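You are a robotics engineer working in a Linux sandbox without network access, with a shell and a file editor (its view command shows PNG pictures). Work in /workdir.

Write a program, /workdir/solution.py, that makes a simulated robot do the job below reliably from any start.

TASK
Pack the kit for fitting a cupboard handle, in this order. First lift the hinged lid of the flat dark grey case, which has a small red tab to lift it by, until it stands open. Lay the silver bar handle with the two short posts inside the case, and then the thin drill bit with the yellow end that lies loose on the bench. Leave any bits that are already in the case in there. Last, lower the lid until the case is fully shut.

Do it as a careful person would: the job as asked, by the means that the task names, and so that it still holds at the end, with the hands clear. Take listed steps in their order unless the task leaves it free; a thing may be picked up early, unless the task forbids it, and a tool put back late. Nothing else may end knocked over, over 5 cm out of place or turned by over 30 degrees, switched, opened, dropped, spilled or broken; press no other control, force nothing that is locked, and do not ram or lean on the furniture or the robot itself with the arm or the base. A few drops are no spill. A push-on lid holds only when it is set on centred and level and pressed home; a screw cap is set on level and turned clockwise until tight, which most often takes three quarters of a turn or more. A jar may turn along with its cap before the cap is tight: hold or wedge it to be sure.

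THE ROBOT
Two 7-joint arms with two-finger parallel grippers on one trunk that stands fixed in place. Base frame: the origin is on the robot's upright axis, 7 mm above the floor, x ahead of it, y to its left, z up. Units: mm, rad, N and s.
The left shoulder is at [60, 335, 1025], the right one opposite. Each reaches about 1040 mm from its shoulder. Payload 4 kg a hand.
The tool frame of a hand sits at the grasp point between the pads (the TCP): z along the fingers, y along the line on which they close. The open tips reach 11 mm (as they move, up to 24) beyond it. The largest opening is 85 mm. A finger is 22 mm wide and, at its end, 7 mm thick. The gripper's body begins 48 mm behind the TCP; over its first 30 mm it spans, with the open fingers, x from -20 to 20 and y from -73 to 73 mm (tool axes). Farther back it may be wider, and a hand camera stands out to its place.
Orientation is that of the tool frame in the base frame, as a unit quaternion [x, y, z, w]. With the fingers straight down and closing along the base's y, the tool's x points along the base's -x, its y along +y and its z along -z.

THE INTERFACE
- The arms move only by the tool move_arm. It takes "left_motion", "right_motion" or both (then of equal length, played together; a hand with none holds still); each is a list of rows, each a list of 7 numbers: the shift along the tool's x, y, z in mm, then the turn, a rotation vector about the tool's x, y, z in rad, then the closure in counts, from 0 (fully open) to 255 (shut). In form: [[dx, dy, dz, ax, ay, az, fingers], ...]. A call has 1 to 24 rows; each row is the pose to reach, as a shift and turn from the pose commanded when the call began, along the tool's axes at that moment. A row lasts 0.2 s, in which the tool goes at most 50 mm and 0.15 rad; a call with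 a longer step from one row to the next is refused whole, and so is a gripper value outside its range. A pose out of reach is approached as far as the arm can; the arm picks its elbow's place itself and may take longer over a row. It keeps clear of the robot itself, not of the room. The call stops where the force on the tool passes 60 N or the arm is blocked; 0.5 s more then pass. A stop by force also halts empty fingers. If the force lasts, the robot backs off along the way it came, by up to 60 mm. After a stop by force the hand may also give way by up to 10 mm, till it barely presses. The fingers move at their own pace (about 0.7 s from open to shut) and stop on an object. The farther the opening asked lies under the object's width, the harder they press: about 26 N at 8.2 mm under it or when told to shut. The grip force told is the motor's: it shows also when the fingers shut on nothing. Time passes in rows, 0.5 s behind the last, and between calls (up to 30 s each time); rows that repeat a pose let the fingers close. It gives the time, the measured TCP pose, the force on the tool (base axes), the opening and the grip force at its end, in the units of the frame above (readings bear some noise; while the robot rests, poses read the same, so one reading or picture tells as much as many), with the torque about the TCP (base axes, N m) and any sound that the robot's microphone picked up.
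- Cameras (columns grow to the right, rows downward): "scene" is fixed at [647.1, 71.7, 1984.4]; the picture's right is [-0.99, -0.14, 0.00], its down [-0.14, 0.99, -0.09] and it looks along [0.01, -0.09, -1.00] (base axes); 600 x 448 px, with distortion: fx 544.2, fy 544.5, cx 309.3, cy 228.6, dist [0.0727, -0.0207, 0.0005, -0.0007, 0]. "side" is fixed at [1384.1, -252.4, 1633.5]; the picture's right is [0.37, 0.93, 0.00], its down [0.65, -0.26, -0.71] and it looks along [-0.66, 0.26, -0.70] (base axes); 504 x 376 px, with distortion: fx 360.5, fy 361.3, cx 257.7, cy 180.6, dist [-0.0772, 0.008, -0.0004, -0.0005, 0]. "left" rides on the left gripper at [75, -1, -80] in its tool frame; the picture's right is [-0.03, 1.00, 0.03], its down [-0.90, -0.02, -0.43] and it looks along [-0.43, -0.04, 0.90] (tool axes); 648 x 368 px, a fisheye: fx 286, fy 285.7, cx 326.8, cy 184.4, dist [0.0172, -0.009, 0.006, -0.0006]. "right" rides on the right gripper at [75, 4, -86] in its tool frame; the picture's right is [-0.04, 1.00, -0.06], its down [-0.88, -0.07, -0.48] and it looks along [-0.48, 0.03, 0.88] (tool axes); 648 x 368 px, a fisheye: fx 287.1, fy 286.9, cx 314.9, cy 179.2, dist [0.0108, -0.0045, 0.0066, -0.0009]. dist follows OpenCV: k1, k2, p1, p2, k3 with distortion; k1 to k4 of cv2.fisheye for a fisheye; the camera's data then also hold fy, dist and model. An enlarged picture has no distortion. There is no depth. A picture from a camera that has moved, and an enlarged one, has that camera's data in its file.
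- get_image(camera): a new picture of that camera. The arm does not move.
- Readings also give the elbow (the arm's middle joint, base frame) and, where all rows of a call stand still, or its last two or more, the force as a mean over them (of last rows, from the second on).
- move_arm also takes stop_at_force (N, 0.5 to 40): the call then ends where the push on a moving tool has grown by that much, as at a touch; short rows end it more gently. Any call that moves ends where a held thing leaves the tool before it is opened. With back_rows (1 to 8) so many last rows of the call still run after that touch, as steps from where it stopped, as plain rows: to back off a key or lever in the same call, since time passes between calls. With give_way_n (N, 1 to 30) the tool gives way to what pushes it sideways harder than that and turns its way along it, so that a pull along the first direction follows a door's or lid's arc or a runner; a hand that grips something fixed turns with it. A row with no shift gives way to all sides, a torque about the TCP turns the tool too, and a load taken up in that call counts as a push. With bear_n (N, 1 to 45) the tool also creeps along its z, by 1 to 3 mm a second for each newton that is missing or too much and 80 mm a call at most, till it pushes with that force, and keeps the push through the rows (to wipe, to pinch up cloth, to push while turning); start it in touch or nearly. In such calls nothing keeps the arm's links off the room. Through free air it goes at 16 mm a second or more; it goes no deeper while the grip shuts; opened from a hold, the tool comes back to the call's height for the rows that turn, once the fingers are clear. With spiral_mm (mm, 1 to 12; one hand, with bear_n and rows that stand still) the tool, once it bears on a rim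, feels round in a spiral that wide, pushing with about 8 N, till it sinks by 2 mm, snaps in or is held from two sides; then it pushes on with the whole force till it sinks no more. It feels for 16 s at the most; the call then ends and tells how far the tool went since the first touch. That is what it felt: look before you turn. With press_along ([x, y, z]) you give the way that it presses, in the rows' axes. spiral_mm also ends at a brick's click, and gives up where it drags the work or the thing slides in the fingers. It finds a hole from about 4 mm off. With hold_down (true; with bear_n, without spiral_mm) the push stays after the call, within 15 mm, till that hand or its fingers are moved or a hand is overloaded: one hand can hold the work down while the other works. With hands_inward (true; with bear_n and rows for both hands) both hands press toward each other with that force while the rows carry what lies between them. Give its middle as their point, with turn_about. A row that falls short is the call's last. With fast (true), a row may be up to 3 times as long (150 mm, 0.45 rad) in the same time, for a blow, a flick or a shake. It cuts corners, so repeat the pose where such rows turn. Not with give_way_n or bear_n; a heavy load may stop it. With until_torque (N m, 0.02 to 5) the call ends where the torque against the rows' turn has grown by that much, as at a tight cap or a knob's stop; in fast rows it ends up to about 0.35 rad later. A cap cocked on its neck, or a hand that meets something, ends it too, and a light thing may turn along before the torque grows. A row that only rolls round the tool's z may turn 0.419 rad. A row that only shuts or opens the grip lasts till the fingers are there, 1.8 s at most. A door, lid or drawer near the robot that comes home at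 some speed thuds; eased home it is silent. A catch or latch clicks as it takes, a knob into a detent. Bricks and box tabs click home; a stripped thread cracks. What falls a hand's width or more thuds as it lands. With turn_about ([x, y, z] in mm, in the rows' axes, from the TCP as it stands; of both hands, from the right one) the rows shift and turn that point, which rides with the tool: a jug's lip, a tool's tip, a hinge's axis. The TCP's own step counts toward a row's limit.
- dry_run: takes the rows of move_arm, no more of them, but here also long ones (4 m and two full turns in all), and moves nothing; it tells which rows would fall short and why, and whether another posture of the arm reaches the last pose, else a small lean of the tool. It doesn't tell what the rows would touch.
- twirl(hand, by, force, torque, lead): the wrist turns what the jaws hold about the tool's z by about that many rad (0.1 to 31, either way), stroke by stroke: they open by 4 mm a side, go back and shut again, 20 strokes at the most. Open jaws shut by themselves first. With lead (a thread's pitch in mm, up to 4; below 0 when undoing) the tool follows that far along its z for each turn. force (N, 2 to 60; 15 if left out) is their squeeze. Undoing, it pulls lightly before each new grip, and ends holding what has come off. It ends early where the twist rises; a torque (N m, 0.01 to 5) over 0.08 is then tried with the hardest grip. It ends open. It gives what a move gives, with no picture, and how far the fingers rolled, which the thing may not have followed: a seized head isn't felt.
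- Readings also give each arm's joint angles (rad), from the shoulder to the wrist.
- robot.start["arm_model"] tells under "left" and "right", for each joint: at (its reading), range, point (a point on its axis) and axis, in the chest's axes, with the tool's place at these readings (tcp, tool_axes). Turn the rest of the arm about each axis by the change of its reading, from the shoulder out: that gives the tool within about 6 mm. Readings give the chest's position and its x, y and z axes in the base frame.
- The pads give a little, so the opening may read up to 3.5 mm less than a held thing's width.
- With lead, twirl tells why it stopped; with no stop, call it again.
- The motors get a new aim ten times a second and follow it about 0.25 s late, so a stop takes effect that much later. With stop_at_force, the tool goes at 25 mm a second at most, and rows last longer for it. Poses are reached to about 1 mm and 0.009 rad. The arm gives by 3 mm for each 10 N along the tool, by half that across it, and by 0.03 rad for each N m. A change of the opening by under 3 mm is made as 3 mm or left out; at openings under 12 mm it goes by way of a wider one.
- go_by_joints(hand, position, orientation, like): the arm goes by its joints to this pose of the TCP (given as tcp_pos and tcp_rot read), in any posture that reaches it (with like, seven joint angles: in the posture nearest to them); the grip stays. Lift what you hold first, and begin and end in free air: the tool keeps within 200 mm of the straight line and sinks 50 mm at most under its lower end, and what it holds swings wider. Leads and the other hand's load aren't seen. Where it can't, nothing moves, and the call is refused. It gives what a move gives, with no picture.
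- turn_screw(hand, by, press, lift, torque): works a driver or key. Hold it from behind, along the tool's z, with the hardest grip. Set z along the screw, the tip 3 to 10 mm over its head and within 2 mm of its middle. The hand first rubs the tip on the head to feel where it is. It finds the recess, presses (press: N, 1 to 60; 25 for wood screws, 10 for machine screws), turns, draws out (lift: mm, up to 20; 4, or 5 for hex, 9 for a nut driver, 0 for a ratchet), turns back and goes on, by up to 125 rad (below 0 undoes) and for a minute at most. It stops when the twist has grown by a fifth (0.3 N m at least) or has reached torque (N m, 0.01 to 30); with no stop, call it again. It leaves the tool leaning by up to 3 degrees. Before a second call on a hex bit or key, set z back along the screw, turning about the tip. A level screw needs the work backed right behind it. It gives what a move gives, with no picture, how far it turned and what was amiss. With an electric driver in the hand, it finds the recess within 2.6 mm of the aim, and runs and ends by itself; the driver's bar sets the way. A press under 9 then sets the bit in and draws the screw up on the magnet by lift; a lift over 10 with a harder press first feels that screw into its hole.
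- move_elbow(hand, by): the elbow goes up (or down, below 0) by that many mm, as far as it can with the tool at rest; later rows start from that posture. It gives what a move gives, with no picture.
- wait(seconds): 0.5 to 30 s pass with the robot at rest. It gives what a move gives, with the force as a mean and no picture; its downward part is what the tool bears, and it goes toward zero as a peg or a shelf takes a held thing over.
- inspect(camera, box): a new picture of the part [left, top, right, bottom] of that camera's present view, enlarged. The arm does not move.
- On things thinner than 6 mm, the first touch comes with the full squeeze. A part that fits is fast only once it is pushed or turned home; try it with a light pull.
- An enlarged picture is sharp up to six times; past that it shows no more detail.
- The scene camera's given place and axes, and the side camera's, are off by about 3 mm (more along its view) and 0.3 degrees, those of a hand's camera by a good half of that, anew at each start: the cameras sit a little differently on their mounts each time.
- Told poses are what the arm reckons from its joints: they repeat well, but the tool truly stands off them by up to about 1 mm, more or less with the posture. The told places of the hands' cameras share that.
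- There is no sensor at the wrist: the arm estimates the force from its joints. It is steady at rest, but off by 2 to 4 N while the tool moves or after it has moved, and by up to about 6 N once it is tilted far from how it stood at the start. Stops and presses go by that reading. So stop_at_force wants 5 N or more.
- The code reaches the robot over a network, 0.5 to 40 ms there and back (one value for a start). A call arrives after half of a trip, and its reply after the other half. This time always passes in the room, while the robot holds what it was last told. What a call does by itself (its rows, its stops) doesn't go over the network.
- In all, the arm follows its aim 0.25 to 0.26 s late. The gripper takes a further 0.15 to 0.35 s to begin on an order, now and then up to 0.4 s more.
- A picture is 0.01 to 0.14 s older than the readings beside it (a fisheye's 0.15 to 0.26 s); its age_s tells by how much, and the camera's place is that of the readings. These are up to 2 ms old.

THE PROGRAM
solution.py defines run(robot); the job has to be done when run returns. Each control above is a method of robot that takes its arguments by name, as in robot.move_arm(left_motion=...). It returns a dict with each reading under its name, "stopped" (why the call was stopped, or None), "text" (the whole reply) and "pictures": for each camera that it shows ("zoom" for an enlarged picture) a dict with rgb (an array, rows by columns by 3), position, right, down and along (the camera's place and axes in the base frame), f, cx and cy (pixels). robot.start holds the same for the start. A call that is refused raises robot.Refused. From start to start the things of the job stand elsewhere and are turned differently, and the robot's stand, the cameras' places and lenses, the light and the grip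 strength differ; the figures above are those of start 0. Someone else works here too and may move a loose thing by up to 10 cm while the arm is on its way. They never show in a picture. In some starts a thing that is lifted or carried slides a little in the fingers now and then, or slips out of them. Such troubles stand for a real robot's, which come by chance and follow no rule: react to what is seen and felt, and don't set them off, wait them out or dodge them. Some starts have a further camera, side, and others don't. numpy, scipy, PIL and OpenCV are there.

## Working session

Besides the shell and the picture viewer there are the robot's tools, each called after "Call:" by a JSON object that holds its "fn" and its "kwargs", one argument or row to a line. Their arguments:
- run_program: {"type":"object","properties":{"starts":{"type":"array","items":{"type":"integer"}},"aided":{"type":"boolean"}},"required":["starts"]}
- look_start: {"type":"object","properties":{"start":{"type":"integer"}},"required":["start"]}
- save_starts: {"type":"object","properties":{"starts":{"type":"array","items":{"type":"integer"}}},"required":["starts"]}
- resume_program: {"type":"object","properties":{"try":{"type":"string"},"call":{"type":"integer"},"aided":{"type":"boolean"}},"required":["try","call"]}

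Start 0 reads:
time_s: 0.0
left_tcp_pos: [406.0, 216.0, 1171.2]
left_tcp_rot: [0.0, 1.0, 0.0, 0.0]
left_force: [0.0, 0.0, 0.0]
left_ft_torque: [0.0, 0.0, 0.0]
left_opening: 85.3
left_finger_force: 0.2
left_joint angles: [0.045, 0.14, -0.328, 1.314, 0.045, 1.693, 2.779]
left_elbow: [117.0, 333.1, 1442.1]
right_tcp_pos: [344.9, -150.3, 1211.7]
right_tcp_rot: [0.0, 1.0, 0.0, 0.0]
right_force: [0.0, 0.0, 0.0]
right_ft_torque: [0.0, 0.0, 0.0]
right_opening: 85.3
right_finger_force: 0.0
right_joint angles: [0.546, 0.077, -0.014, 1.248, 0.002, 1.817, 2.581]
right_elbow: [89.9, -318.0, 1444.0]
chest position: [-0.1, -0.0, 1024.6]
chest axes: [[1.0, 0.0001, 0.0], [-0.0001, 1.0, 0.0], [0.0, 0.0, 1.0]]
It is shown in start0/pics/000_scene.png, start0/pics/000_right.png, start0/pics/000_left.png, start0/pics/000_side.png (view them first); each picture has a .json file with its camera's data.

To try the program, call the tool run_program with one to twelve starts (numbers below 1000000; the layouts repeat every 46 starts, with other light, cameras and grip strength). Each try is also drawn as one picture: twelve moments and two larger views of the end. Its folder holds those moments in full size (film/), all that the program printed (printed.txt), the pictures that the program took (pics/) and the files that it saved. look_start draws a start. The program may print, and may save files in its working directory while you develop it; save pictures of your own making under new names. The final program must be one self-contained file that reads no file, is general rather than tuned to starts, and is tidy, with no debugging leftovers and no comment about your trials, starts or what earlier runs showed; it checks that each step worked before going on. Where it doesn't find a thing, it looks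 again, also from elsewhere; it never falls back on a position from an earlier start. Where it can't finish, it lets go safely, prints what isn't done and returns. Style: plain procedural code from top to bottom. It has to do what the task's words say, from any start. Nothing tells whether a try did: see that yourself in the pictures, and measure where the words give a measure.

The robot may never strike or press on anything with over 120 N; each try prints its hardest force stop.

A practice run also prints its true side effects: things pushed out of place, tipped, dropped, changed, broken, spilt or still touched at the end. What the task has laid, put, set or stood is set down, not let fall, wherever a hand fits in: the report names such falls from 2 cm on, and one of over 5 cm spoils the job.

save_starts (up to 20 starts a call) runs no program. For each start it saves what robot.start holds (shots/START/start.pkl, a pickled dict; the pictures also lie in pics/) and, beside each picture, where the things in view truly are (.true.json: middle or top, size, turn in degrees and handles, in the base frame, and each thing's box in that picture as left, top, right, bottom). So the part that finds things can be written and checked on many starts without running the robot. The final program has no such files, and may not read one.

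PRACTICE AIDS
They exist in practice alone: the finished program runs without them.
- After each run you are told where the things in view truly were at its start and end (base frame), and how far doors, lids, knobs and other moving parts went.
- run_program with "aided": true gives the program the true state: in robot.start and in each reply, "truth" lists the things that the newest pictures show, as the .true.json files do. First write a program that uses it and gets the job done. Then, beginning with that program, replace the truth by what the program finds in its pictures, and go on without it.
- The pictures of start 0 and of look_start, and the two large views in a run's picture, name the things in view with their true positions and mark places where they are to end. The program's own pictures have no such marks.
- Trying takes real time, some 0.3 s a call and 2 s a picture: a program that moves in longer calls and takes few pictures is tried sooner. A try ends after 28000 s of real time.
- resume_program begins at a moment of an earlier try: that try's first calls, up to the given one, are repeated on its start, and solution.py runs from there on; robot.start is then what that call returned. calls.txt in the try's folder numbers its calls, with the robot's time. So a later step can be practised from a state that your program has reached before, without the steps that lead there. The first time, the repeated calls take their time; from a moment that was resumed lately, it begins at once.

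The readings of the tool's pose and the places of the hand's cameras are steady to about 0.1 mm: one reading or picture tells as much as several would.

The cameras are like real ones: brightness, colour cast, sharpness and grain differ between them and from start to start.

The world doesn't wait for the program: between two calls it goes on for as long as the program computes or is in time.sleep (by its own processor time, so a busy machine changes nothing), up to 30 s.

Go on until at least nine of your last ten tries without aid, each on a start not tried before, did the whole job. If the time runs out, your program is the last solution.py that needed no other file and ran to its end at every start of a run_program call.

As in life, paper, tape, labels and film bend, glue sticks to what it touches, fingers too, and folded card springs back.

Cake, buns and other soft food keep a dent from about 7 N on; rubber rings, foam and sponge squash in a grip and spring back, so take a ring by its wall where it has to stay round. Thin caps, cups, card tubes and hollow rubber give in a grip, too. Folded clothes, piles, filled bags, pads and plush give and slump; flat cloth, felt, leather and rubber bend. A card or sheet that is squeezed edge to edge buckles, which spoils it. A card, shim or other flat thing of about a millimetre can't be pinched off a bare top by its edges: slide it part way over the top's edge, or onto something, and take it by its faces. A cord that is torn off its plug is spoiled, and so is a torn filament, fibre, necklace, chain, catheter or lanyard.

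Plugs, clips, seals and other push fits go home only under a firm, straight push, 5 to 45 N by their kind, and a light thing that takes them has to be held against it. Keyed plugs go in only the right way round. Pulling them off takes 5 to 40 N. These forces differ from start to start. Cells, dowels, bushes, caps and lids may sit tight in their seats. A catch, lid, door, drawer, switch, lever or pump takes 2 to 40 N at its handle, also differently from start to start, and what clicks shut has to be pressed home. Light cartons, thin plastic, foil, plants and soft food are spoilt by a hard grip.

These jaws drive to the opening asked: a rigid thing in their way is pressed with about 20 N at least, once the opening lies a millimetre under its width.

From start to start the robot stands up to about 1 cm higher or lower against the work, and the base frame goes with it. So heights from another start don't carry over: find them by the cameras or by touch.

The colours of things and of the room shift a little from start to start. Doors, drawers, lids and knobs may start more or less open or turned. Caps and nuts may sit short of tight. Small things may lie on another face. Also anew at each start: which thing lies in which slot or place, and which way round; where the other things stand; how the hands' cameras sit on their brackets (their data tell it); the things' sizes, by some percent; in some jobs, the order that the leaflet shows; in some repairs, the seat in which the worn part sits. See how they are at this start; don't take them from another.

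```bash
cd /workdir && ls -laR . | head -50 && cat start0/pics/*.json && nproc && free -g && python3 -c "import cv2, scipy, numpy; print(cv2.__version__, scipy.__version__, numpy.__version__)"
```

```text
.:
total 16
drwxr-xr-x  4 agent agent 4096 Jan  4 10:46 .
drwxr-xr-x 22 root  root  4096 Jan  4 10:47 ..
drwxr-xr-x  2 agent agent 4096 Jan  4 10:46 pics
drwxr-xr-x  3 agent agent 4096 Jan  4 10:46 start0

./pics:
total 8
drwxr-xr-x 2 agent agent 4096 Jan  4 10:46 .
drwxr-xr-x 4 agent agent 4096 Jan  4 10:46 ..

./start0:
total 12
drwxr-xr-x 3 agent agent 4096 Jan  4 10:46 .
drwxr-xr-x 4 agent agent 4096 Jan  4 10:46 ..
drwxr-xr-x 2 agent agent 4096 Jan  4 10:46 pics

./start0/pics:
total 1216
drwxr-xr-x 2 agent agent   4096 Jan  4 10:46 .
drwxr-xr-x 3 agent agent   4096 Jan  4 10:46 ..
-rw-r--r-- 1 agent agent    273 Jan  1  1970 000_left.json
-rw-r--r-- 1 agent agent 260197 Jan  1  1970 000_left.png
-rw-r--r-- 1 agent agent    270 Jan  1  1970 000_right.json
-rw-r--r-- 1 agent agent 280841 Jan  1  1970 000_right.png
-rw-r--r-- 1 agent agent    275 Jan  1  1970 000_scene.json
-rw-r--r-- 1 agent agent 391372 Jan  1  1970 000_scene.png
-rw-r--r-- 1 agent agent    275 Jan  1  1970 000_side.json
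-rw-r--r-- 1 agent agent 279370 Jan  1  1970 000_side.png
{"position": [331.6, 215.8, 1252.0], "right": [0.0304, 0.9991, -0.0291], "down": [0.9025, -0.0149, 0.4306], "along": [0.4297, -0.0393, -0.9022], "f": 286.0, "cx": 326.8, "cy": 184.4, "fy": 285.7, "dist": [0.0172, -0.009, 0.006, -0.0006], "model": "fisheye", "age_s": 0.182}{"position": [270.4, -146.0, 1296.6], "right": [0.044, 0.9972, 0.0595], "down": [0.8762, -0.0672, 0.4772], "along": [0.48, 0.0312, -0.8767], "f": 287.1, "cx": 314.9, "cy": 179.2, "fy": 286.9, "dist": [0.0108, -0.0045, 0.0066, -0.0009], "model": "fisheye", "age_s": 0.19}{"position": [647.1, 71.7, 1984.4], "right": [-0.9899, -0.1419, 0.0], "down": [-0.1413, 0.9856, -0.0934], "along": [0.0133, -0.0925, -0.9956], "f": 544.2, "cx": 309.3, "cy": 228.6, "fy": 544.5, "dist": [0.0727, -0.0207, 0.0005, -0.0007, 0], "model": "radial", "age_s": 0.117}{"position": [1384.1, -252.4, 1633.5], "right": [0.3687, 0.9295, 0.0], "down": [0.6498, -0.2578, -0.715], "along": [-0.6646, 0.2637, -0.6991], "f": 360.5, "cx": 257.7, "cy": 180.6, "fy": 361.3, "dist": [-0.0772, 0.008, -0.0004, -0.0005, 0], "model": "radial", "age_s": 0.089}2
               total        used        free      shared  buff/cache   available
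Mem:               3           0           3           0           0           3
Swap:              0           0           0
4.12.0 1.16.1 2.3.5
```

View /workdir/start0/pics/000_scene.png

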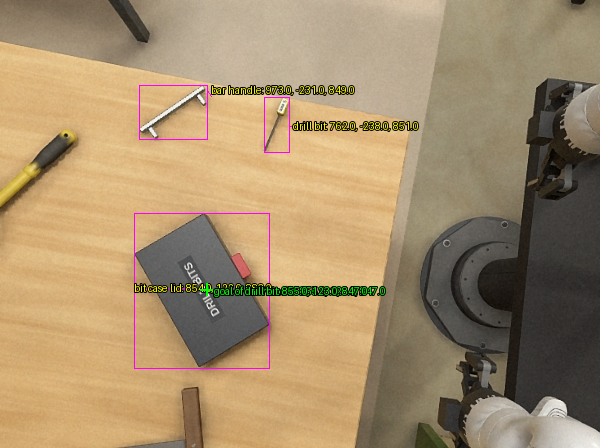

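View /workdir/start0/pics/000_side.png

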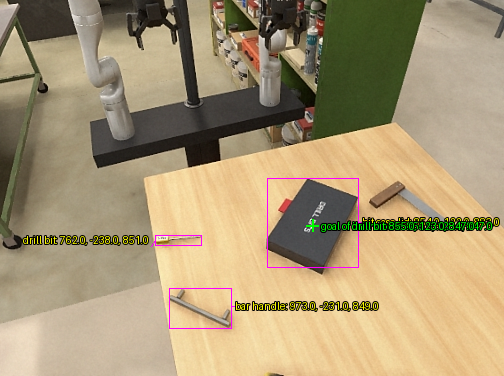

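View /workdir/start0/pics/000_left.png

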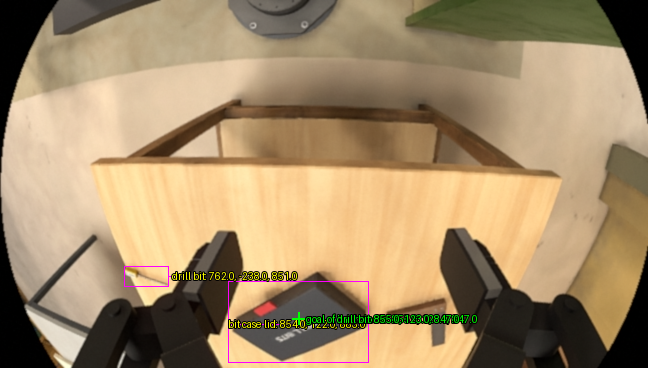

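View /workdir/start0/pics/000_right.png

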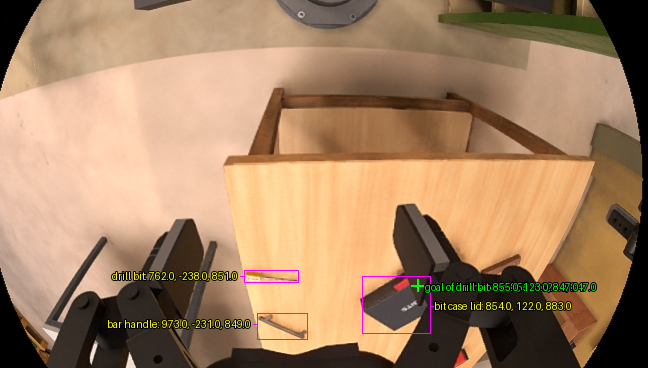

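Call:
{"fn": "save_starts", "kwargs": {
  "starts": [0,1,2,3,4,5,6,7,8,9,10,11,12,13,14,15,16,17,18,19]
}}

```text
shots/0: start.pkl, pics/000_scene.true.json, pics/000_right.true.json, pics/000_left.true.json, pics/000_side.true.json
shots/1: start.pkl, pics/000_scene.true.json, pics/000_right.true.json, pics/000_left.true.json, pics/000_side.true.json
shots/2: start.pkl, pics/000_scene.true.json, pics/000_right.true.json, pics/000_left.true.json, pics/000_side.true.json
shots/3: start.pkl, pics/000_scene.true.json, pics/000_right.true.json, pics/000_left.true.json, pics/000_side.true.json
shots/4: start.pkl, pics/000_scene.true.json, pics/000_right.true.json, pics/000_left.true.json, pics/000_side.true.json
shots/5: start.pkl, pics/000_scene.true.json, pics/000_right.true.json, pics/000_left.true.json, pics/000_side.true.json
shots/6: start.pkl, pics/000_scene.true.json, pics/000_right.true.json, pics/000_left.true.json, pics/000_side.true.json
shots/7: start.pkl, pics/000_scene.true.json, pics/000_right.true.json, pics/000_left.true.json, pics/000_side.true.json
shots/8: start.pkl, pics/000_scene.true.json, pics/000_right.true.json, pics/000_left.true.json, pics/000_side.true.json
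shots/9: start.pkl, pics/000_scene.true.json, pics/000_right.true.json, pics/000_left.true.json, pics/000_side.true.json
shots/10: start.pkl, pics/000_scene.true.json, pics/000_right.true.json, pics/000_left.true.json, pics/000_side.true.json
shots/11: start.pkl, pics/000_scene.true.json, pics/000_right.true.json, pics/000_left.true.json, pics/000_side.true.json
shots/12: start.pkl, pics/000_scene.true.json, pics/000_right.true.json, pics/000_left.true.json, pics/000_side.true.json
shots/13: start.pkl, pics/000_scene.true.json, pics/000_right.true.json, pics/000_left.true.json, pics/000_side.true.json
shots/14: start.pkl, pics/000_scene.true.json, pics/000_right.true.json, pics/000_left.true.json, pics/000_side.true.json
shots/15: start.pkl, pics/000_scene.true.json, pics/000_right.true.json, pics/000_left.true.json, pics/000_side.true.json
shots/16: start.pkl, pics/000_scene.true.json, pics/000_right.true.json, pics/000_left.true.json, pics/000_side.true.json
shots/17: start.pkl, pics/000_scene.true.json, pics/000_right.true.json, pics/000_left.true.json, pics/000_side.true.json
shots/18: start.pkl, pics/000_scene.true.json, pics/000_right.true.json, pics/000_left.true.json, pics/000_side.true.json
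shots/19: start.pkl, pics/000_scene.true.json, pics/000_right.true.json, pics/000_left.true.json, pics/000_side.true.json
```

```bash
cd /workdir && ls shots/0 shots/0/pics && cat shots/0/pics/000_scene.true.json && echo && cat shots/0/pics/000_side.true.json && python3 -c "
import pickle
d=pickle.load(open('shots/0/start.pkl','rb'))
for k,v in d.items():
    if k=='pictures':
        for c,p in v.items(): print(c,{a:(b if a!='rgb' else b.shape) for a,b in p.items()})
    else: print(k,repr(v))
"
```

```text
shots/0:
pics
start.pkl

shots/0/pics:
000_left.json
000_left.png
000_left.true.json
000_right.json
000_right.png
000_right.true.json
000_scene.json
000_scene.png
000_scene.true.json
000_side.json
000_side.png
000_side.true.json
{"time_s": 0.0, "things": [{"name": "bit case lid", "centre": [854.0, 122.0, 883.0], "handles": [[784.0, 65.0, 883.0]], "moves": "turns", "axis": [-0.63, 0.78, 0.0], "pivot": [918.0, 173.0, 887.0], "now": -0.0, "shut_open": [0.0, 100.0], "box": [134, 213, 269, 368]}, {"name": "bar handle", "centre": [973.0, -231.0, 849.0], "size": [163.0, 36.0, 12.0], "yaw": 44.0, "tilt": 0, "foot_top_z": [843.0, 855.0], "box": [139, 85, 207, 139]}, {"name": "bit case", "top": [855.0, 123.0, 847.0], "size": [244.0, 144.0], "yaw": -51.0}, {"name": "drill bit", "centre": [762.0, -238.0, 851.0], "size": [120.0, 16.0, 16.0], "yaw": 76.0, "tilt": 0, "foot_top_z": [843.0, 859.0], "box": [264, 97, 289, 152]}]}
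{"time_s": 0.0, "things": [{"name": "bit case lid", "centre": [854.0, 122.0, 883.0], "handles": [[784.0, 65.0, 883.0]], "moves": "turns", "axis": [-0.63, 0.78, 0.0], "pivot": [918.0, 173.0, 887.0], "now": -0.0, "shut_open": [0.0, 100.0], "box": [267, 178, 358, 267]}, {"name": "bar handle", "centre": [973.0, -231.0, 849.0], "size": [163.0, 36.0, 12.0], "yaw": 44.0, "tilt": 0, "foot_top_z": [843.0, 855.0], "box": [169, 288, 231, 328]}, {"name": "bit case", "top": [855.0, 123.0, 847.0], "size": [244.0, 144.0], "yaw": -51.0}, {"name": "drill bit", "centre": [762.0, -238.0, 851.0], "size": [120.0, 16.0, 16.0], "yaw": 76.0, "tilt": 0, "foot_top_z": [843.0, 859.0], "box": [155, 235, 201, 245]}]}stopped None
text 'time_s: 0.0\nleft_tcp_pos: [406.0, 216.0, 1171.2]\nleft_tcp_rot: [0.0, 1.0, 0.0, 0.0]\nleft_force: [0.0, 0.0, 0.0]\nleft_ft_torque: [0.0, 0.0, 0.0]\nleft_opening: 85.3\nleft_finger_force: 0.2\nleft_joint angles: [0.045, 0.14, -0.328, 1.314, 0.045, 1.693, 2.779]\nleft_elbow: [117.0, 333.1, 1442.1]\nright_tcp_pos: [344.9, -150.3, 1211.7]\nright_tcp_rot: [0.0, 1.0, 0.0, 0.0]\nright_force: [0.0, 0.0, 0.0]\nright_ft_torque: [0.0, 0.0, 0.0]\nright_opening: 85.3\nright_finger_force: 0.0\nright_joint angles: [0.546, 0.077, -0.014, 1.248, 0.002, 1.817, 2.581]\nright_elbow: [89.9, -318.0, 1444.0]\nchest position: [-0.1, -0.0, 1024.6]\nchest axes: [[1.0, 0.0001, 0.0], [-0.0001, 1.0, 0.0], [0.0, 0.0, 1.0]]'
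time_s 0.0
left_tcp_pos [406.0, 216.0, 1171.2]
left_tcp_rot [0.0, 1.0, 0.0, 0.0]
left_force [0.0, 0.0, 0.0]
left_ft_torque [0.0, 0.0, 0.0]
left_opening 85.3
left_finger_force 0.2
left_joint angles [0.045, 0.14, -0.328, 1.314, 0.045, 1.693, 2.779]
left_elbow [117.0, 333.1, 1442.1]
right_tcp_pos [344.9, -150.3, 1211.7]
right_tcp_rot [0.0, 1.0, 0.0, 0.0]
right_force [0.0, 0.0, 0.0]
right_ft_torque [0.0, 0.0, 0.0]
right_opening 85.3
right_finger_force 0.0
right_joint angles [0.546, 0.077, -0.014, 1.248, 0.002, 1.817, 2.581]
right_elbow [89.9, -318.0, 1444.0]
chest position [-0.1, -0.0, 1024.6]
chest axes [[1.0, 0.0001, 0.0], [-0.0001, 1.0, 0.0], [0.0, 0.0, 1.0]]
scene {'position': array([ 647.1,   71.7, 1984.4]), 'right': array([-0.9899, -0.1419,  0.    ]), 'down': array([-0.1413,  0.9856, -0.0934]), 'along': array([ 0.0133, -0.0925, -0.9956]), 'f': 544.2, 'cx': 309.3, 'cy': 228.6, 'fy': 544.5, 'dist': array([ 0.0727, -0.0207,  0.0005, -0.0007,  0.    ]), 'model': 'radial', 'age_s': 0.117, 'rgb': (448, 600, 3)}
right {'position': array([ 270.4, -146. , 1296.6]), 'right': array([0.044 , 0.9972, 0.0595]), 'down': array([ 0.8762, -0.0672,  0.4772]), 'along': array([ 0.48  ,  0.0312, -0.8767]), 'f': 287.1, 'cx': 314.9, 'cy': 179.2, 'fy': 286.9, 'dist': array([ 0.0108, -0.0045,  0.0066, -0.0009]), 'model': 'fisheye', 'age_s': 0.19, 'rgb': (368, 648, 3)}
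left {'position': array([ 331.6,  215.8, 1252. ]), 'right': array([ 0.0304,  0.9991, -0.0291]), 'down': array([ 0.9025, -0.0149,  0.4306]), 'along': array([ 0.4297, -0.0393, -0.9022]), 'f': 286.0, 'cx': 326.8, 'cy': 184.4, 'fy': 285.7, 'dist': array([ 0.0172, -0.009 ,  0.006 , -0.0006]), 'model': 'fisheye', 'age_s': 0.182, 'rgb': (368, 648, 3)}
side {'position': array([1384.1, -252.4, 1633.5]), 'right': array([0.3687, 0.9295, 0.    ]), 'down': array([ 0.6498, -0.2578, -0.715 ]), 'along': array([-0.6646,  0.2637, -0.6991]), 'f': 360.5, 'cx': 257.7, 'cy': 180.6, 'fy': 361.3, 'dist': array([-0.0772,  0.008 , -0.0004, -0.0005,  0.    ]), 'model': 'radial', 'age_s': 0.089, 'rgb': (376, 504, 3)}
arm_model {'left': {'at': [0.04468, 0.13998, -0.3276, 1.31511, 0.04538, 1.69384, 2.77839], 'range': [[-3.05433, 3.05433], [-2.19911, 2.19911], [-3.05433, 3.05433], [0.03491, 2.53073], [-3.05433, 3.05433], [-2.04204, 2.04204], [-3.05433, 3.05433]], 'point': [[60.0, 330.0, -128.4], [60.2, 335.4, 0.0], [89.8, 340.4, 208.3], [116.9, 333.2, 416.9], [307.9, 253.6, 442.8], [406.1, 216.1, 455.8], [406.0, 215.9, 288.3]], 'axis': [[0.0, 0.0, -1.0], [0.0447, 0.999, 0.0], [0.1394, -0.0062, 0.9902], [0.3606, 0.9316, -0.0449], [0.9275, -0.3531, 0.1227], [0.3558, 0.9346, 0.0], [0.0, 0.0, -1.0]], 'slides': [False, False, False, False, False, False, False], 'tcp': [406.0, 215.9, 146.3], 'tool_axes': [[-1.0, 0.0006, 0.0], [0.0006, 1.0, 0.0], [0.0, 0.0, -1.0]]}, 'right': {'at': [0.54681, 0.0761, -0.01361, 1.24774, 0.00087, 1.81741, 2.58134], 'range': [[-3.05433, 3.05433], [-2.19911, 2.19911], [-3.05433, 3.05433], [0.03491, 2.53073], [-3.05433, 3.05433], [-2.04204, 2.04204], [-3.05433, 3.05433]], 'point': [[60.0, -330.0, -128.4], [62.8, -334.6, 0.0], [79.8, -331.7, 209.8], [90.0, -318.0, 419.5], [257.9, -205.2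, 470.5], [344.8, -150.5, 496.4], [344.8, -150.3, 329.0]], 'axis': [[0.0, 0.0, 1.0], [-0.5199, 0.8542, 0.0], [-0.0649, -0.0395, -0.9971], [-0.5314, 0.8471, 0.001], [-0.8215, -0.5151, -0.2445], [-0.5313, 0.8472, 0.0001], [-0.0002, -0.0003, 1.0]], 'slides': [False, False, False, False, False, False, False], 'tcp': [344.8, -150.3, 186.9], 'tool_axes': [[-1.0, 0.0001, -0.0002], [0.0001, 1.0, 0.0003], [0.0002, 0.0003, -1.0]]}}
```

```bash
cd /workdir && mkdir -p dev && cat > dev/summ.py <<'E'
import json,glob,pickle,os,sys
import numpy as np
for s in sorted(int(x) for x in os.listdir('shots')):
    th={}
    for f in glob.glob(f'shots/{s}/pics/*.true.json'):
        for t in json.load(open(f))['things']: th[t['name']]=t
    d=pickle.load(open(f'shots/{s}/start.pkl','rb'))
    print(s, list(d['pictures']), 'scene',d['pictures']['scene']['position'],d['pictures']['scene']['along'],d['pictures']['scene']['f'],d['pictures']['scene']['rgb'].shape)
    for n,t in th.items():
        print('    ',{k:v for k,v in t.items() if k not in('box','moves')})
E
python3 dev/summ.py
cat > dev/mont.py <<'E'
import sys,cv2,numpy as np
def mont(files,out,cols,w=600,h=448,labels=None):
    ims=[]
    for i,f in enumerate(files):
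        im=cv2.imread(f) if isinstance(f,str) else f
        s=min(w/im.shape[1],h/im.shape[0]); im=cv2.resize(im,None,fx=s,fy=s,interpolation=cv2.INTER_AREA if s<1 else cv2.INTER_CUBIC)
        c=np.zeros((h,w,3),np.uint8); c[:min(h,im.shape[0]),:min(w,im.shape[1])]=im[:h,:w]
        if labels: cv2.putText(c,str(labels[i]),(5,22),0,0.7,(0,0,255),2)
        ims.append(c)
    while len(ims)%cols: ims.append(np.zeros((h,w,3),np.uint8))
    cv2.imwrite(out,np.vstack([np.hstack(ims[i:i+cols]) for i in range(0,len(ims),cols)]))
E
cd dev && python3 -c "
from mont import mont
for k in range(2):
    r=range(k*9+1,k*9+10)
    mont([f'../shots/{s}/pics/000_scene.png' for s in r],f'm{k}.png',3,labels=list(r))
"
```

```text
0 ['scene', 'right', 'left', 'side'] scene [ 647.1   71.7 1984.4] [ 0.0133 -0.0925 -0.9956] 544.2 (448, 600, 3)
     {'name': 'bit case lid', 'centre': [854.0, 122.0, 883.0], 'handles': [[784.0, 65.0, 883.0]], 'axis': [-0.63, 0.78, 0.0], 'pivot': [918.0, 173.0, 887.0], 'now': -0.0, 'shut_open': [0.0, 100.0]}
     {'name': 'bar handle', 'centre': [973.0, -231.0, 849.0], 'size': [163.0, 36.0, 12.0], 'yaw': 44.0, 'tilt': 0, 'foot_top_z': [843.0, 855.0]}
     {'name': 'bit case', 'top': [855.0, 123.0, 847.0], 'size': [244.0, 144.0], 'yaw': -51.0}
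     {'name': 'drill bit', 'centre': [762.0, -238.0, 851.0], 'size': [120.0, 16.0, 16.0], 'yaw': 76.0, 'tilt': 0, 'foot_top_z': [843.0, 859.0]}
1 ['scene', 'right', 'left', 'side'] scene [ 692.3  -67.1 1960.4] [-0.2756  0.169  -0.9463] 473.0 (448, 600, 3)
     {'name': 'bit case lid', 'centre': [698.0, 96.0, 885.0], 'handles': [[788.0, 95.0, 885.0]], 'axis': [-0.01, -1.0, 0.0], 'pivot': [615.0, 98.0, 889.0], 'now': -0.0, 'shut_open': [0.0, 100.0]}
     {'name': 'bar handle', 'centre': [558.0, -177.0, 851.0], 'size': [163.0, 36.0, 12.0], 'yaw': -12.0, 'tilt': 0, 'foot_top_z': [845.0, 857.0]}
     {'name': 'bit case', 'top': [696.0, 96.0, 849.0], 'size': [244.0, 144.0], 'yaw': 89.0}
     {'name': 'drill bit', 'centre': [512.0, -236.0, 853.0], 'size': [120.0, 16.0, 16.0], 'yaw': -179.0, 'tilt': 0, 'foot_top_z': [845.0, 861.0]}
     {'name': 'screw box', 'centre': [31.0, 606.0, 1233.0], 'size': [100.0, 140.0, 75.0], 'yaw': -1.0, 'tilt': 0, 'foot_top_z': [1195.0, 1270.0]}
     {'name': 'sealant cartridge', 'centre': [17.0, 559.0, 903.0], 'size': [48.0, 48.0, 215.0], 'yaw': 2.0, 'tilt': 0, 'foot_top_z': [795.0, 1010.0]}
     {'name': 'spray can', 'centre': [-78.0, 564.0, 1295.0], 'size': [65.0, 65.0, 200.0], 'yaw': 2.0, 'tilt': 0, 'foot_top_z': [1195.0, 1395.0]}
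2 ['scene', 'right', 'left', 'side'] scene [ 791.9  308.1 1878.4] [-0.1951 -0.3196 -0.9273] 484.2 (448, 600, 3)
     {'name': 'bit case lid', 'centre': [770.0, 91.0, 886.0], 'handles': [[803.0, 7.0, 886.0]], 'axis': [-0.93, -0.36, 0.0], 'pivot': [740.0, 168.0, 890.0], 'now': -0.0, 'shut_open': [0.0, 100.0]}
     {'name': 'bar handle', 'centre': [867.0, -223.0, 852.0], 'size': [168.0, 37.0, 12.0], 'yaw': -168.0, 'tilt': 0, 'foot_top_z': [846.0, 858.0]}
     {'name': 'bit case', 'top': [770.0, 92.0, 850.0], 'size': [244.0, 144.0], 'yaw': 21.0}
     {'name': 'drill bit', 'centre': [596.0, -131.0, 854.0], 'size': [120.0, 16.0, 16.0], 'yaw': -156.0, 'tilt': 0, 'foot_top_z': [846.0, 862.0]}
3 ['scene', 'right', 'left', 'side'] scene [ 820.2  394.5 1986.5] [-0.3142 -0.2142 -0.9249] 475.3 (448, 600, 3)
     {'name': 'bit case lid', 'centre': [673.0, 110.0, 895.0], 'handles': [[603.0, 166.0, 895.0]], 'axis': [0.62, 0.78, 0.0], 'pivot': [738.0, 58.0, 899.0], 'now': -0.0, 'shut_open': [0.0, 100.0]}
     {'name': 'bar handle', 'centre': [803.0, -175.0, 861.0], 'size': [183.0, 41.0, 11.0], 'yaw': -81.0, 'tilt': 0, 'foot_top_z': [855.0, 867.0]}
     {'name': 'bit case', 'top': [674.0, 109.0, 859.0], 'size': [244.0, 144.0], 'yaw': -129.0}
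     {'name': 'drill bit', 'centre': [576.0, -168.0, 863.0], 'size': [120.0, 16.0, 16.0], 'yaw': -165.0, 'tilt': 0, 'foot_top_z': [855.0, 871.0]}
     {'name': 'screw box', 'centre': [59.0, 598.0, 1243.0], 'size': [100.0, 140.0, 75.0], 'yaw': -6.0, 'tilt': 0, 'foot_top_z': [1205.0, 1280.0]}
     {'name': 'spray can', 'centre': [-52.0, 565.0, 1305.0], 'size': [65.0, 65.0, 200.0], 'yaw': -2.0, 'tilt': 0, 'foot_top_z': [1205.0, 1405.0]}
     {'name': 'sealant cartridge', 'centre': [42.0, 552.0, 913.0], 'size': [48.0, 48.0, 215.0], 'yaw': -2.0, 'tilt': 0, 'foot_top_z': [805.0, 1020.0]}
4 ['scene', 'right', 'left', 'side'] scene [ 653.7   97.6 1935.9] [-0.0924  0.0514 -0.9944] 615.1 (448, 600, 3)
     {'name': 'bit case lid', 'centre': [747.0, 216.0, 882.0], 'handles': [[751.0, 126.0, 882.0]], 'axis': [-1.0, -0.05, 0.0], 'pivot': [742.0, 298.0, 886.0], 'now': -0.0, 'shut_open': [0.0, 100.0]}
     {'name': 'bar handle', 'centre': [744.0, -12.0, 848.0], 'size': [165.0, 37.0, 12.0], 'yaw': 174.0, 'tilt': 0, 'foot_top_z': [842.0, 854.0]}
     {'name': 'bit case', 'top': [747.0, 218.0, 846.0], 'size': [244.0, 144.0], 'yaw': 3.0}
     {'name': 'drill bit', 'centre': [569.0, -30.0, 850.0], 'size': [120.0, 16.0, 16.0], 'yaw': 78.0, 'tilt': 0, 'foot_top_z': [842.0, 858.0]}
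5 ['scene', 'right', 'left', 'side'] scene [ 632.  -231.  1938.2] [ 0.01    0.2158 -0.9764] 609.0 (448, 600, 3)
     {'name': 'bit case lid', 'centre': [806.0, 60.0, 881.0], 'handles': [[716.0, 58.0, 882.0]], 'axis': [-0.02, 1.0, 0.0], 'pivot': [889.0, 62.0, 886.0], 'now': -0.0, 'shut_open': [0.0, 100.0]}
     {'name': 'bar handle', 'centre': [767.0, -214.0, 848.0], 'size': [170.0, 38.0, 12.0], 'yaw': -137.0, 'tilt': 0, 'foot_top_z': [842.0, 854.0]}
     {'name': 'bit case', 'top': [808.0, 60.0, 846.0], 'size': [244.0, 144.0], 'yaw': -89.0}
     {'name': 'drill bit', 'centre': [562.0, -188.0, 850.0], 'size': [120.0, 16.0, 16.0], 'yaw': -121.0, 'tilt': 0, 'foot_top_z': [842.0, 858.0]}
6 ['scene', 'right', 'left', 'side'] scene [ 357.6   22.  1877.7] [ 0.2324 -0.0693 -0.9701] 513.1 (448, 600, 3)
     {'name': 'bit case lid', 'centre': [647.0, 54.0, 884.0], 'handles': [[732.0, 21.0, 884.0]], 'axis': [-0.36, -0.93, 0.0], 'pivot': [570.0, 84.0, 888.0], 'now': -0.0, 'shut_open': [0.0, 100.0]}
     {'name': 'bar handle', 'centre': [761.0, -267.0, 850.0], 'size': [183.0, 41.0, 12.0], 'yaw': 142.0, 'tilt': 0, 'foot_top_z': [844.0, 856.0]}
     {'name': 'bit case', 'top': [646.0, 54.0, 848.0], 'size': [244.0, 144.0], 'yaw': 69.0}
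     {'name': 'drill bit', 'centre': [586.0, -144.0, 852.0], 'size': [120.0, 16.0, 16.0], 'yaw': 23.0, 'tilt': 0, 'foot_top_z': [844.0, 860.0]}
7 ['scene', 'right', 'left', 'side'] scene [ 897.8  468.9 2258. ] [-0.2499 -0.2502 -0.9354] 603.0 (448, 600, 3)
     {'name': 'bit case lid', 'centre': [577.0, 354.0, 891.0], 'handles': [[538.0, 436.0, 891.0]], 'axis': [0.9, 0.44, 0.0], 'pivot': [613.0, 280.0, 895.0], 'now': -0.0, 'shut_open': [0.0, 100.0]}
     {'name': 'bar handle', 'centre': [709.0, -214.0, 857.0], 'size': [168.0, 37.0, 12.0], 'yaw': 4.0, 'tilt': 0, 'foot_top_z': [851.0, 863.0]}
     {'name': 'bit case', 'centre': [578.0, 353.0, 869.0], 'size': [260.0, 160.0, 36.0], 'yaw': -154.0, 'tilt': 0, 'foot_top_z': [851.0, 887.0]}
     {'name': 'drill bit', 'centre': [515.0, 71.0, 859.0], 'size': [120.0, 16.0, 16.0], 'yaw': 118.0, 'tilt': 0, 'foot_top_z': [851.0, 867.0]}
8 ['scene', 'right', 'left', 'side'] scene [ 847.1   66.1 1879.5] [-0.3785  0.0528 -0.9241] 597.0 (448, 600, 3)
     {'name': 'bit case lid', 'centre': [658.0, 216.0, 885.0], 'handles': [[724.0, 278.0, 885.0]], 'axis': [0.69, -0.73, 0.0], 'pivot': [598.0, 160.0, 889.0], 'now': -0.0, 'shut_open': [0.0, 100.0]}
     {'name': 'bar handle', 'centre': [666.0, 13.0, 852.0], 'size': [165.0, 37.0, 12.0], 'yaw': 4.0, 'tilt': 0, 'foot_top_z': [845.0, 858.0]}
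     {'name': 'bit case', 'top': [657.0, 215.0, 849.0], 'size': [244.0, 144.0], 'yaw': 133.0}
     {'name': 'drill bit', 'centre': [559.0, -80.0, 853.0], 'size': [120.0, 16.0, 16.0], 'yaw': 177.0, 'tilt': 0, 'foot_top_z': [845.0, 861.0]}
9 ['scene', 'right', 'left', 'side'] scene [ 507.5   93.8 1963.1] [ 0.0163 -0.0721 -0.9973] 598.5 (448, 600, 3)
     {'name': 'bit case lid', 'centre': [589.0, 168.0, 897.0], 'handles': [[672.0, 205.0, 897.0]], 'axis': [0.41, -0.91, 0.0], 'pivot': [514.0, 134.0, 901.0], 'now': -0.0, 'shut_open': [0.0, 100.0]}
     {'name': 'bar handle', 'centre': [847.0, -148.0, 863.0], 'size': [168.0, 38.0, 12.0], 'yaw': -99.0, 'tilt': 0, 'foot_top_z': [857.0, 869.0]}
     {'name': 'bit case', 'centre': [588.0, 167.0, 875.0], 'size': [260.0, 160.0, 36.0], 'yaw': 114.0, 'tilt': 0, 'foot_top_z': [857.0, 893.0]}
     {'name': 'drill bit', 'centre': [555.0, -81.0, 865.0], 'size': [120.0, 16.0, 16.0], 'yaw': -16.0, 'tilt': 0, 'foot_top_z': [857.0, 873.0]}
10 ['scene', 'right', 'left', 'side'] scene [ 355.5  234.8 1927.5] [ 0.2283 -0.1559 -0.961 ] 603.0 (448, 600, 3)
     {'name': 'bit case lid', 'centre': [716.0, 255.0, 887.0], 'handles': [[629.0, 280.0, 887.0]], 'axis': [0.28, 0.96, 0.0], 'pivot': [796.0, 232.0, 891.0], 'now': -0.0, 'shut_open': [0.0, 100.0]}
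     {'name': 'bar handle', 'centre': [697.0, -77.0, 853.0], 'size': [160.0, 36.0, 12.0], 'yaw': -141.0, 'tilt': 0, 'foot_top_z': [847.0, 859.0]}
     {'name': 'bit case', 'top': [718.0, 255.0, 851.0], 'size': [244.0, 144.0], 'yaw': -106.0}
     {'name': 'drill bit', 'centre': [561.0, -93.0, 855.0], 'size': [120.0, 16.0, 16.0], 'yaw': -143.0, 'tilt': 0, 'foot_top_z': [847.0, 863.0]}
11 ['scene', 'right', 'left', 'side'] scene [ 495.8  100.  1984.7] [ 0.3009 -0.0449 -0.9526] 596.6 (448, 600, 3)
     {'name': 'bit case lid', 'centre': [900.0, 217.0, 890.0], 'handles': [[809.0, 213.0, 890.0]], 'axis': [-0.04, 1.0, 0.0], 'pivot': [982.0, 220.0, 894.0], 'now': -0.0, 'shut_open': [0.0, 100.0]}
     {'name': 'bar handle', 'centre': [877.0, -73.0, 856.0], 'size': [158.0, 35.0, 13.0], 'yaw': -46.0, 'tilt': 0, 'foot_top_z': [850.0, 862.0]}
     {'name': 'bit case', 'top': [901.0, 217.0, 854.0], 'size': [244.0, 144.0], 'yaw': -87.0}
     {'name': 'drill bit', 'centre': [722.0, -110.0, 858.0], 'size': [120.0, 16.0, 16.0], 'yaw': -99.0, 'tilt': 0, 'foot_top_z': [850.0, 866.0]}
12 ['scene', 'right', 'left', 'side'] scene [ 714.4  201.9 2024.1] [-0.045  -0.1481 -0.988 ] 548.8 (448, 600, 3)
     {'name': 'bit case lid', 'centre': [857.0, 186.0, 900.0], 'handles': [[942.0, 155.0, 900.0]], 'axis': [-0.35, -0.94, 0.0], 'pivot': [780.0, 215.0, 904.0], 'now': -0.0, 'shut_open': [0.0, 100.0]}
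     {'name': 'bar handle', 'centre': [848.0, -168.0, 866.0], 'size': [161.0, 36.0, 12.0], 'yaw': -106.0, 'tilt': 0, 'foot_top_z': [860.0, 871.0]}
     {'name': 'bit case', 'top': [856.0, 187.0, 864.0], 'size': [244.0, 144.0], 'yaw': 70.0}
     {'name': 'drill bit', 'centre': [585.0, -50.0, 868.0], 'size': [120.0, 16.0, 16.0], 'yaw': -5.0, 'tilt': 0, 'foot_top_z': [860.0, 876.0]}
13 ['scene', 'right', 'left', 'side'] scene [ 968.6  -89.9 1908.7] [-0.3707  0.0357 -0.9281] 493.3 (448, 600, 3)
     {'name': 'bit case lid', 'centre': [856.0, -9.0, 892.0], 'handles': [[766.0, 4.0, 892.0]], 'axis': [0.14, 0.99, 0.0], 'pivot': [938.0, -21.0, 896.0], 'now': -0.0, 'shut_open': [0.0, 100.0]}
     {'name': 'bar handle', 'centre': [653.0, -238.0, 858.0], 'size': [184.0, 41.0, 12.0], 'yaw': 163.0, 'tilt': 0, 'foot_top_z': [852.0, 864.0]}
     {'name': 'bit case', 'top': [857.0, -9.0, 856.0], 'size': [244.0, 144.0], 'yaw': -98.0}
     {'name': 'drill bit', 'centre': [559.0, -64.0, 860.0], 'size': [120.0, 16.0, 16.0], 'yaw': -72.0, 'tilt': 0, 'foot_top_z': [852.0, 868.0]}
14 ['scene', 'right', 'left', 'side'] scene [ 920.4  365.5 1965.3] [-0.2286 -0.2186 -0.9487] 402.8 (448, 600, 3)
     {'name': 'bit case lid', 'centre': [875.0, 324.0, 890.0], 'handles': [[861.0, 234.0, 890.0]], 'axis': [-0.99, 0.15, 0.0], 'pivot': [887.0, 405.0, 894.0], 'now': -0.0, 'shut_open': [0.0, 100.0]}
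     {'name': 'bar handle', 'centre': [910.0, -60.0, 856.0], 'size': [160.0, 36.0, 11.0], 'yaw': 146.0, 'tilt': 0, 'foot_top_z': [850.0, 862.0]}
     {'name': 'bit case', 'top': [875.0, 325.0, 854.0], 'size': [244.0, 144.0], 'yaw': -9.0}
     {'name': 'drill bit', 'centre': [656.0, 90.0, 858.0], 'size': [120.0, 16.0, 16.0], 'yaw': -165.0, 'tilt': 0, 'foot_top_z': [850.0, 866.0]}
15 ['scene', 'right', 'left', 'side'] scene [ 435.   303.  2008.6] [ 0.1623 -0.2984 -0.9405] 609.0 (448, 600, 3)
     {'name': 'bit case lid', 'centre': [718.0, 166.0, 880.0], 'handles': [[686.0, 82.0, 880.0]], 'axis': [-0.94, 0.35, 0.0], 'pivot': [747.0, 244.0, 884.0], 'now': -0.0, 'shut_open': [0.0, 100.0]}
     {'name': 'bar handle', 'centre': [763.0, -154.0, 846.0], 'size': [163.0, 36.0, 12.0], 'yaw': 168.0, 'tilt': 0, 'foot_top_z': [840.0, 852.0]}
     {'name': 'bit case', 'top': [718.0, 168.0, 844.0], 'size': [244.0, 144.0], 'yaw': -21.0}
     {'name': 'drill bit', 'centre': [562.0, -180.0, 848.0], 'size': [120.0, 16.0, 16.0], 'yaw': 137.0, 'tilt': 0, 'foot_top_z': [840.0, 856.0]}
     {'name': 'sealant cartridge', 'centre': [67.0, 610.0, 898.0], 'size': [48.0, 48.0, 215.0], 'yaw': 1.0, 'tilt': 0, 'foot_top_z': [790.0, 1005.0]}
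16 ['scene', 'right', 'left', 'side'] scene [ 382.2  260.  1965.7] [ 0.191  -0.2571 -0.9473] 548.1 (448, 600, 3)
     {'name': 'bit case lid', 'centre': [770.0, 127.0, 895.0], 'handles': [[734.0, 44.0, 895.0]], 'axis': [-0.92, 0.4, 0.0], 'pivot': [802.0, 202.0, 899.0], 'now': -0.0, 'shut_open': [0.0, 100.0]}
     {'name': 'bar handle', 'centre': [499.0, -175.0, 861.0], 'size': [173.0, 39.0, 12.0], 'yaw': -42.0, 'tilt': 0, 'foot_top_z': [855.0, 867.0]}
     {'name': 'bit case', 'top': [770.0, 128.0, 859.0], 'size': [244.0, 144.0], 'yaw': -23.0}
     {'name': 'drill bit', 'centre': [505.0, -33.0, 863.0], 'size': [120.0, 16.0, 16.0], 'yaw': -12.0, 'tilt': 0, 'foot_top_z': [855.0, 871.0]}
17 ['scene', 'right', 'left', 'side'] scene [ 568.    16.2 1906.4] [-0.0479 -0.0513 -0.9975] 535.8 (448, 600, 3)
     {'name': 'bit case lid', 'centre': [619.0, 82.0, 881.0], 'handles': [[597.0, -6.0, 881.0]], 'axis': [-0.97, 0.25, 0.0], 'pivot': [640.0, 162.0, 885.0], 'now': -0.0, 'shut_open': [0.0, 100.0]}
     {'name': 'bar handle', 'centre': [700.0, -238.0, 847.0], 'size': [165.0, 37.0, 13.0], 'yaw': 36.0, 'tilt': 0, 'foot_top_z': [841.0, 854.0]}
     {'name': 'bit case', 'centre': [620.0, 84.0, 859.0], 'size': [260.0, 160.0, 36.0], 'yaw': -14.0, 'tilt': 0, 'foot_top_z': [841.0, 877.0]}
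     {'name': 'drill bit', 'centre': [526.0, -178.0, 849.0], 'size': [120.0, 16.0, 16.0], 'yaw': 82.0, 'tilt': 0, 'foot_top_z': [841.0, 857.0]}
18 ['scene', 'right', 'left', 'side'] scene [ 668.5   10.2 1979.7] [-0.0597  0.1227 -0.9906] 528.6 (448, 600, 3)
     {'name': 'bit case lid', 'centre': [734.0, 269.0, 896.0], 'handles': [[770.0, 186.0, 896.0]], 'axis': [-0.92, -0.4, 0.0], 'pivot': [700.0, 344.0, 900.0], 'now': -0.0, 'shut_open': [0.0, 100.0]}
     {'name': 'bar handle', 'centre': [817.0, -82.0, 862.0], 'size': [162.0, 36.0, 13.0], 'yaw': -26.0, 'tilt': 0, 'foot_top_z': [856.0, 869.0]}
     {'name': 'bit case', 'top': [733.0, 270.0, 860.0], 'size': [244.0, 144.0], 'yaw': 24.0}
     {'name': 'drill bit', 'centre': [667.0, -46.0, 864.0], 'size': [120.0, 16.0, 16.0], 'yaw': -82.0, 'tilt': 0, 'foot_top_z': [856.0, 872.0]}
19 ['scene', 'right', 'left', 'side'] scene [ 659.6  136.2 2002.8] [-0.0152 -0.0972 -0.9952] 557.5 (448, 600, 3)
     {'name': 'bit case lid', 'centre': [780.0, 218.0, 891.0], 'handles': [[691.0, 201.0, 892.0]], 'axis': [-0.19, 0.98, 0.0], 'pivot': [861.0, 233.0, 896.0], 'now': -0.0, 'shut_open': [0.0, 100.0]}
     {'name': 'bar handle', 'centre': [743.0, -132.0, 858.0], 'size': [182.0, 41.0, 12.0], 'yaw': 44.0, 'tilt': 0, 'foot_top_z': [852.0, 864.0]}
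     {'name': 'bit case', 'top': [781.0, 218.0, 856.0], 'size': [244.0, 144.0], 'yaw': -79.0}
     {'name': 'drill bit', 'centre': [516.0, -88.0, 860.0], 'size': [120.0, 16.0, 16.0], 'yaw': -95.0, 'tilt': 0, 'foot_top_z': [852.0, 868.0]}
```

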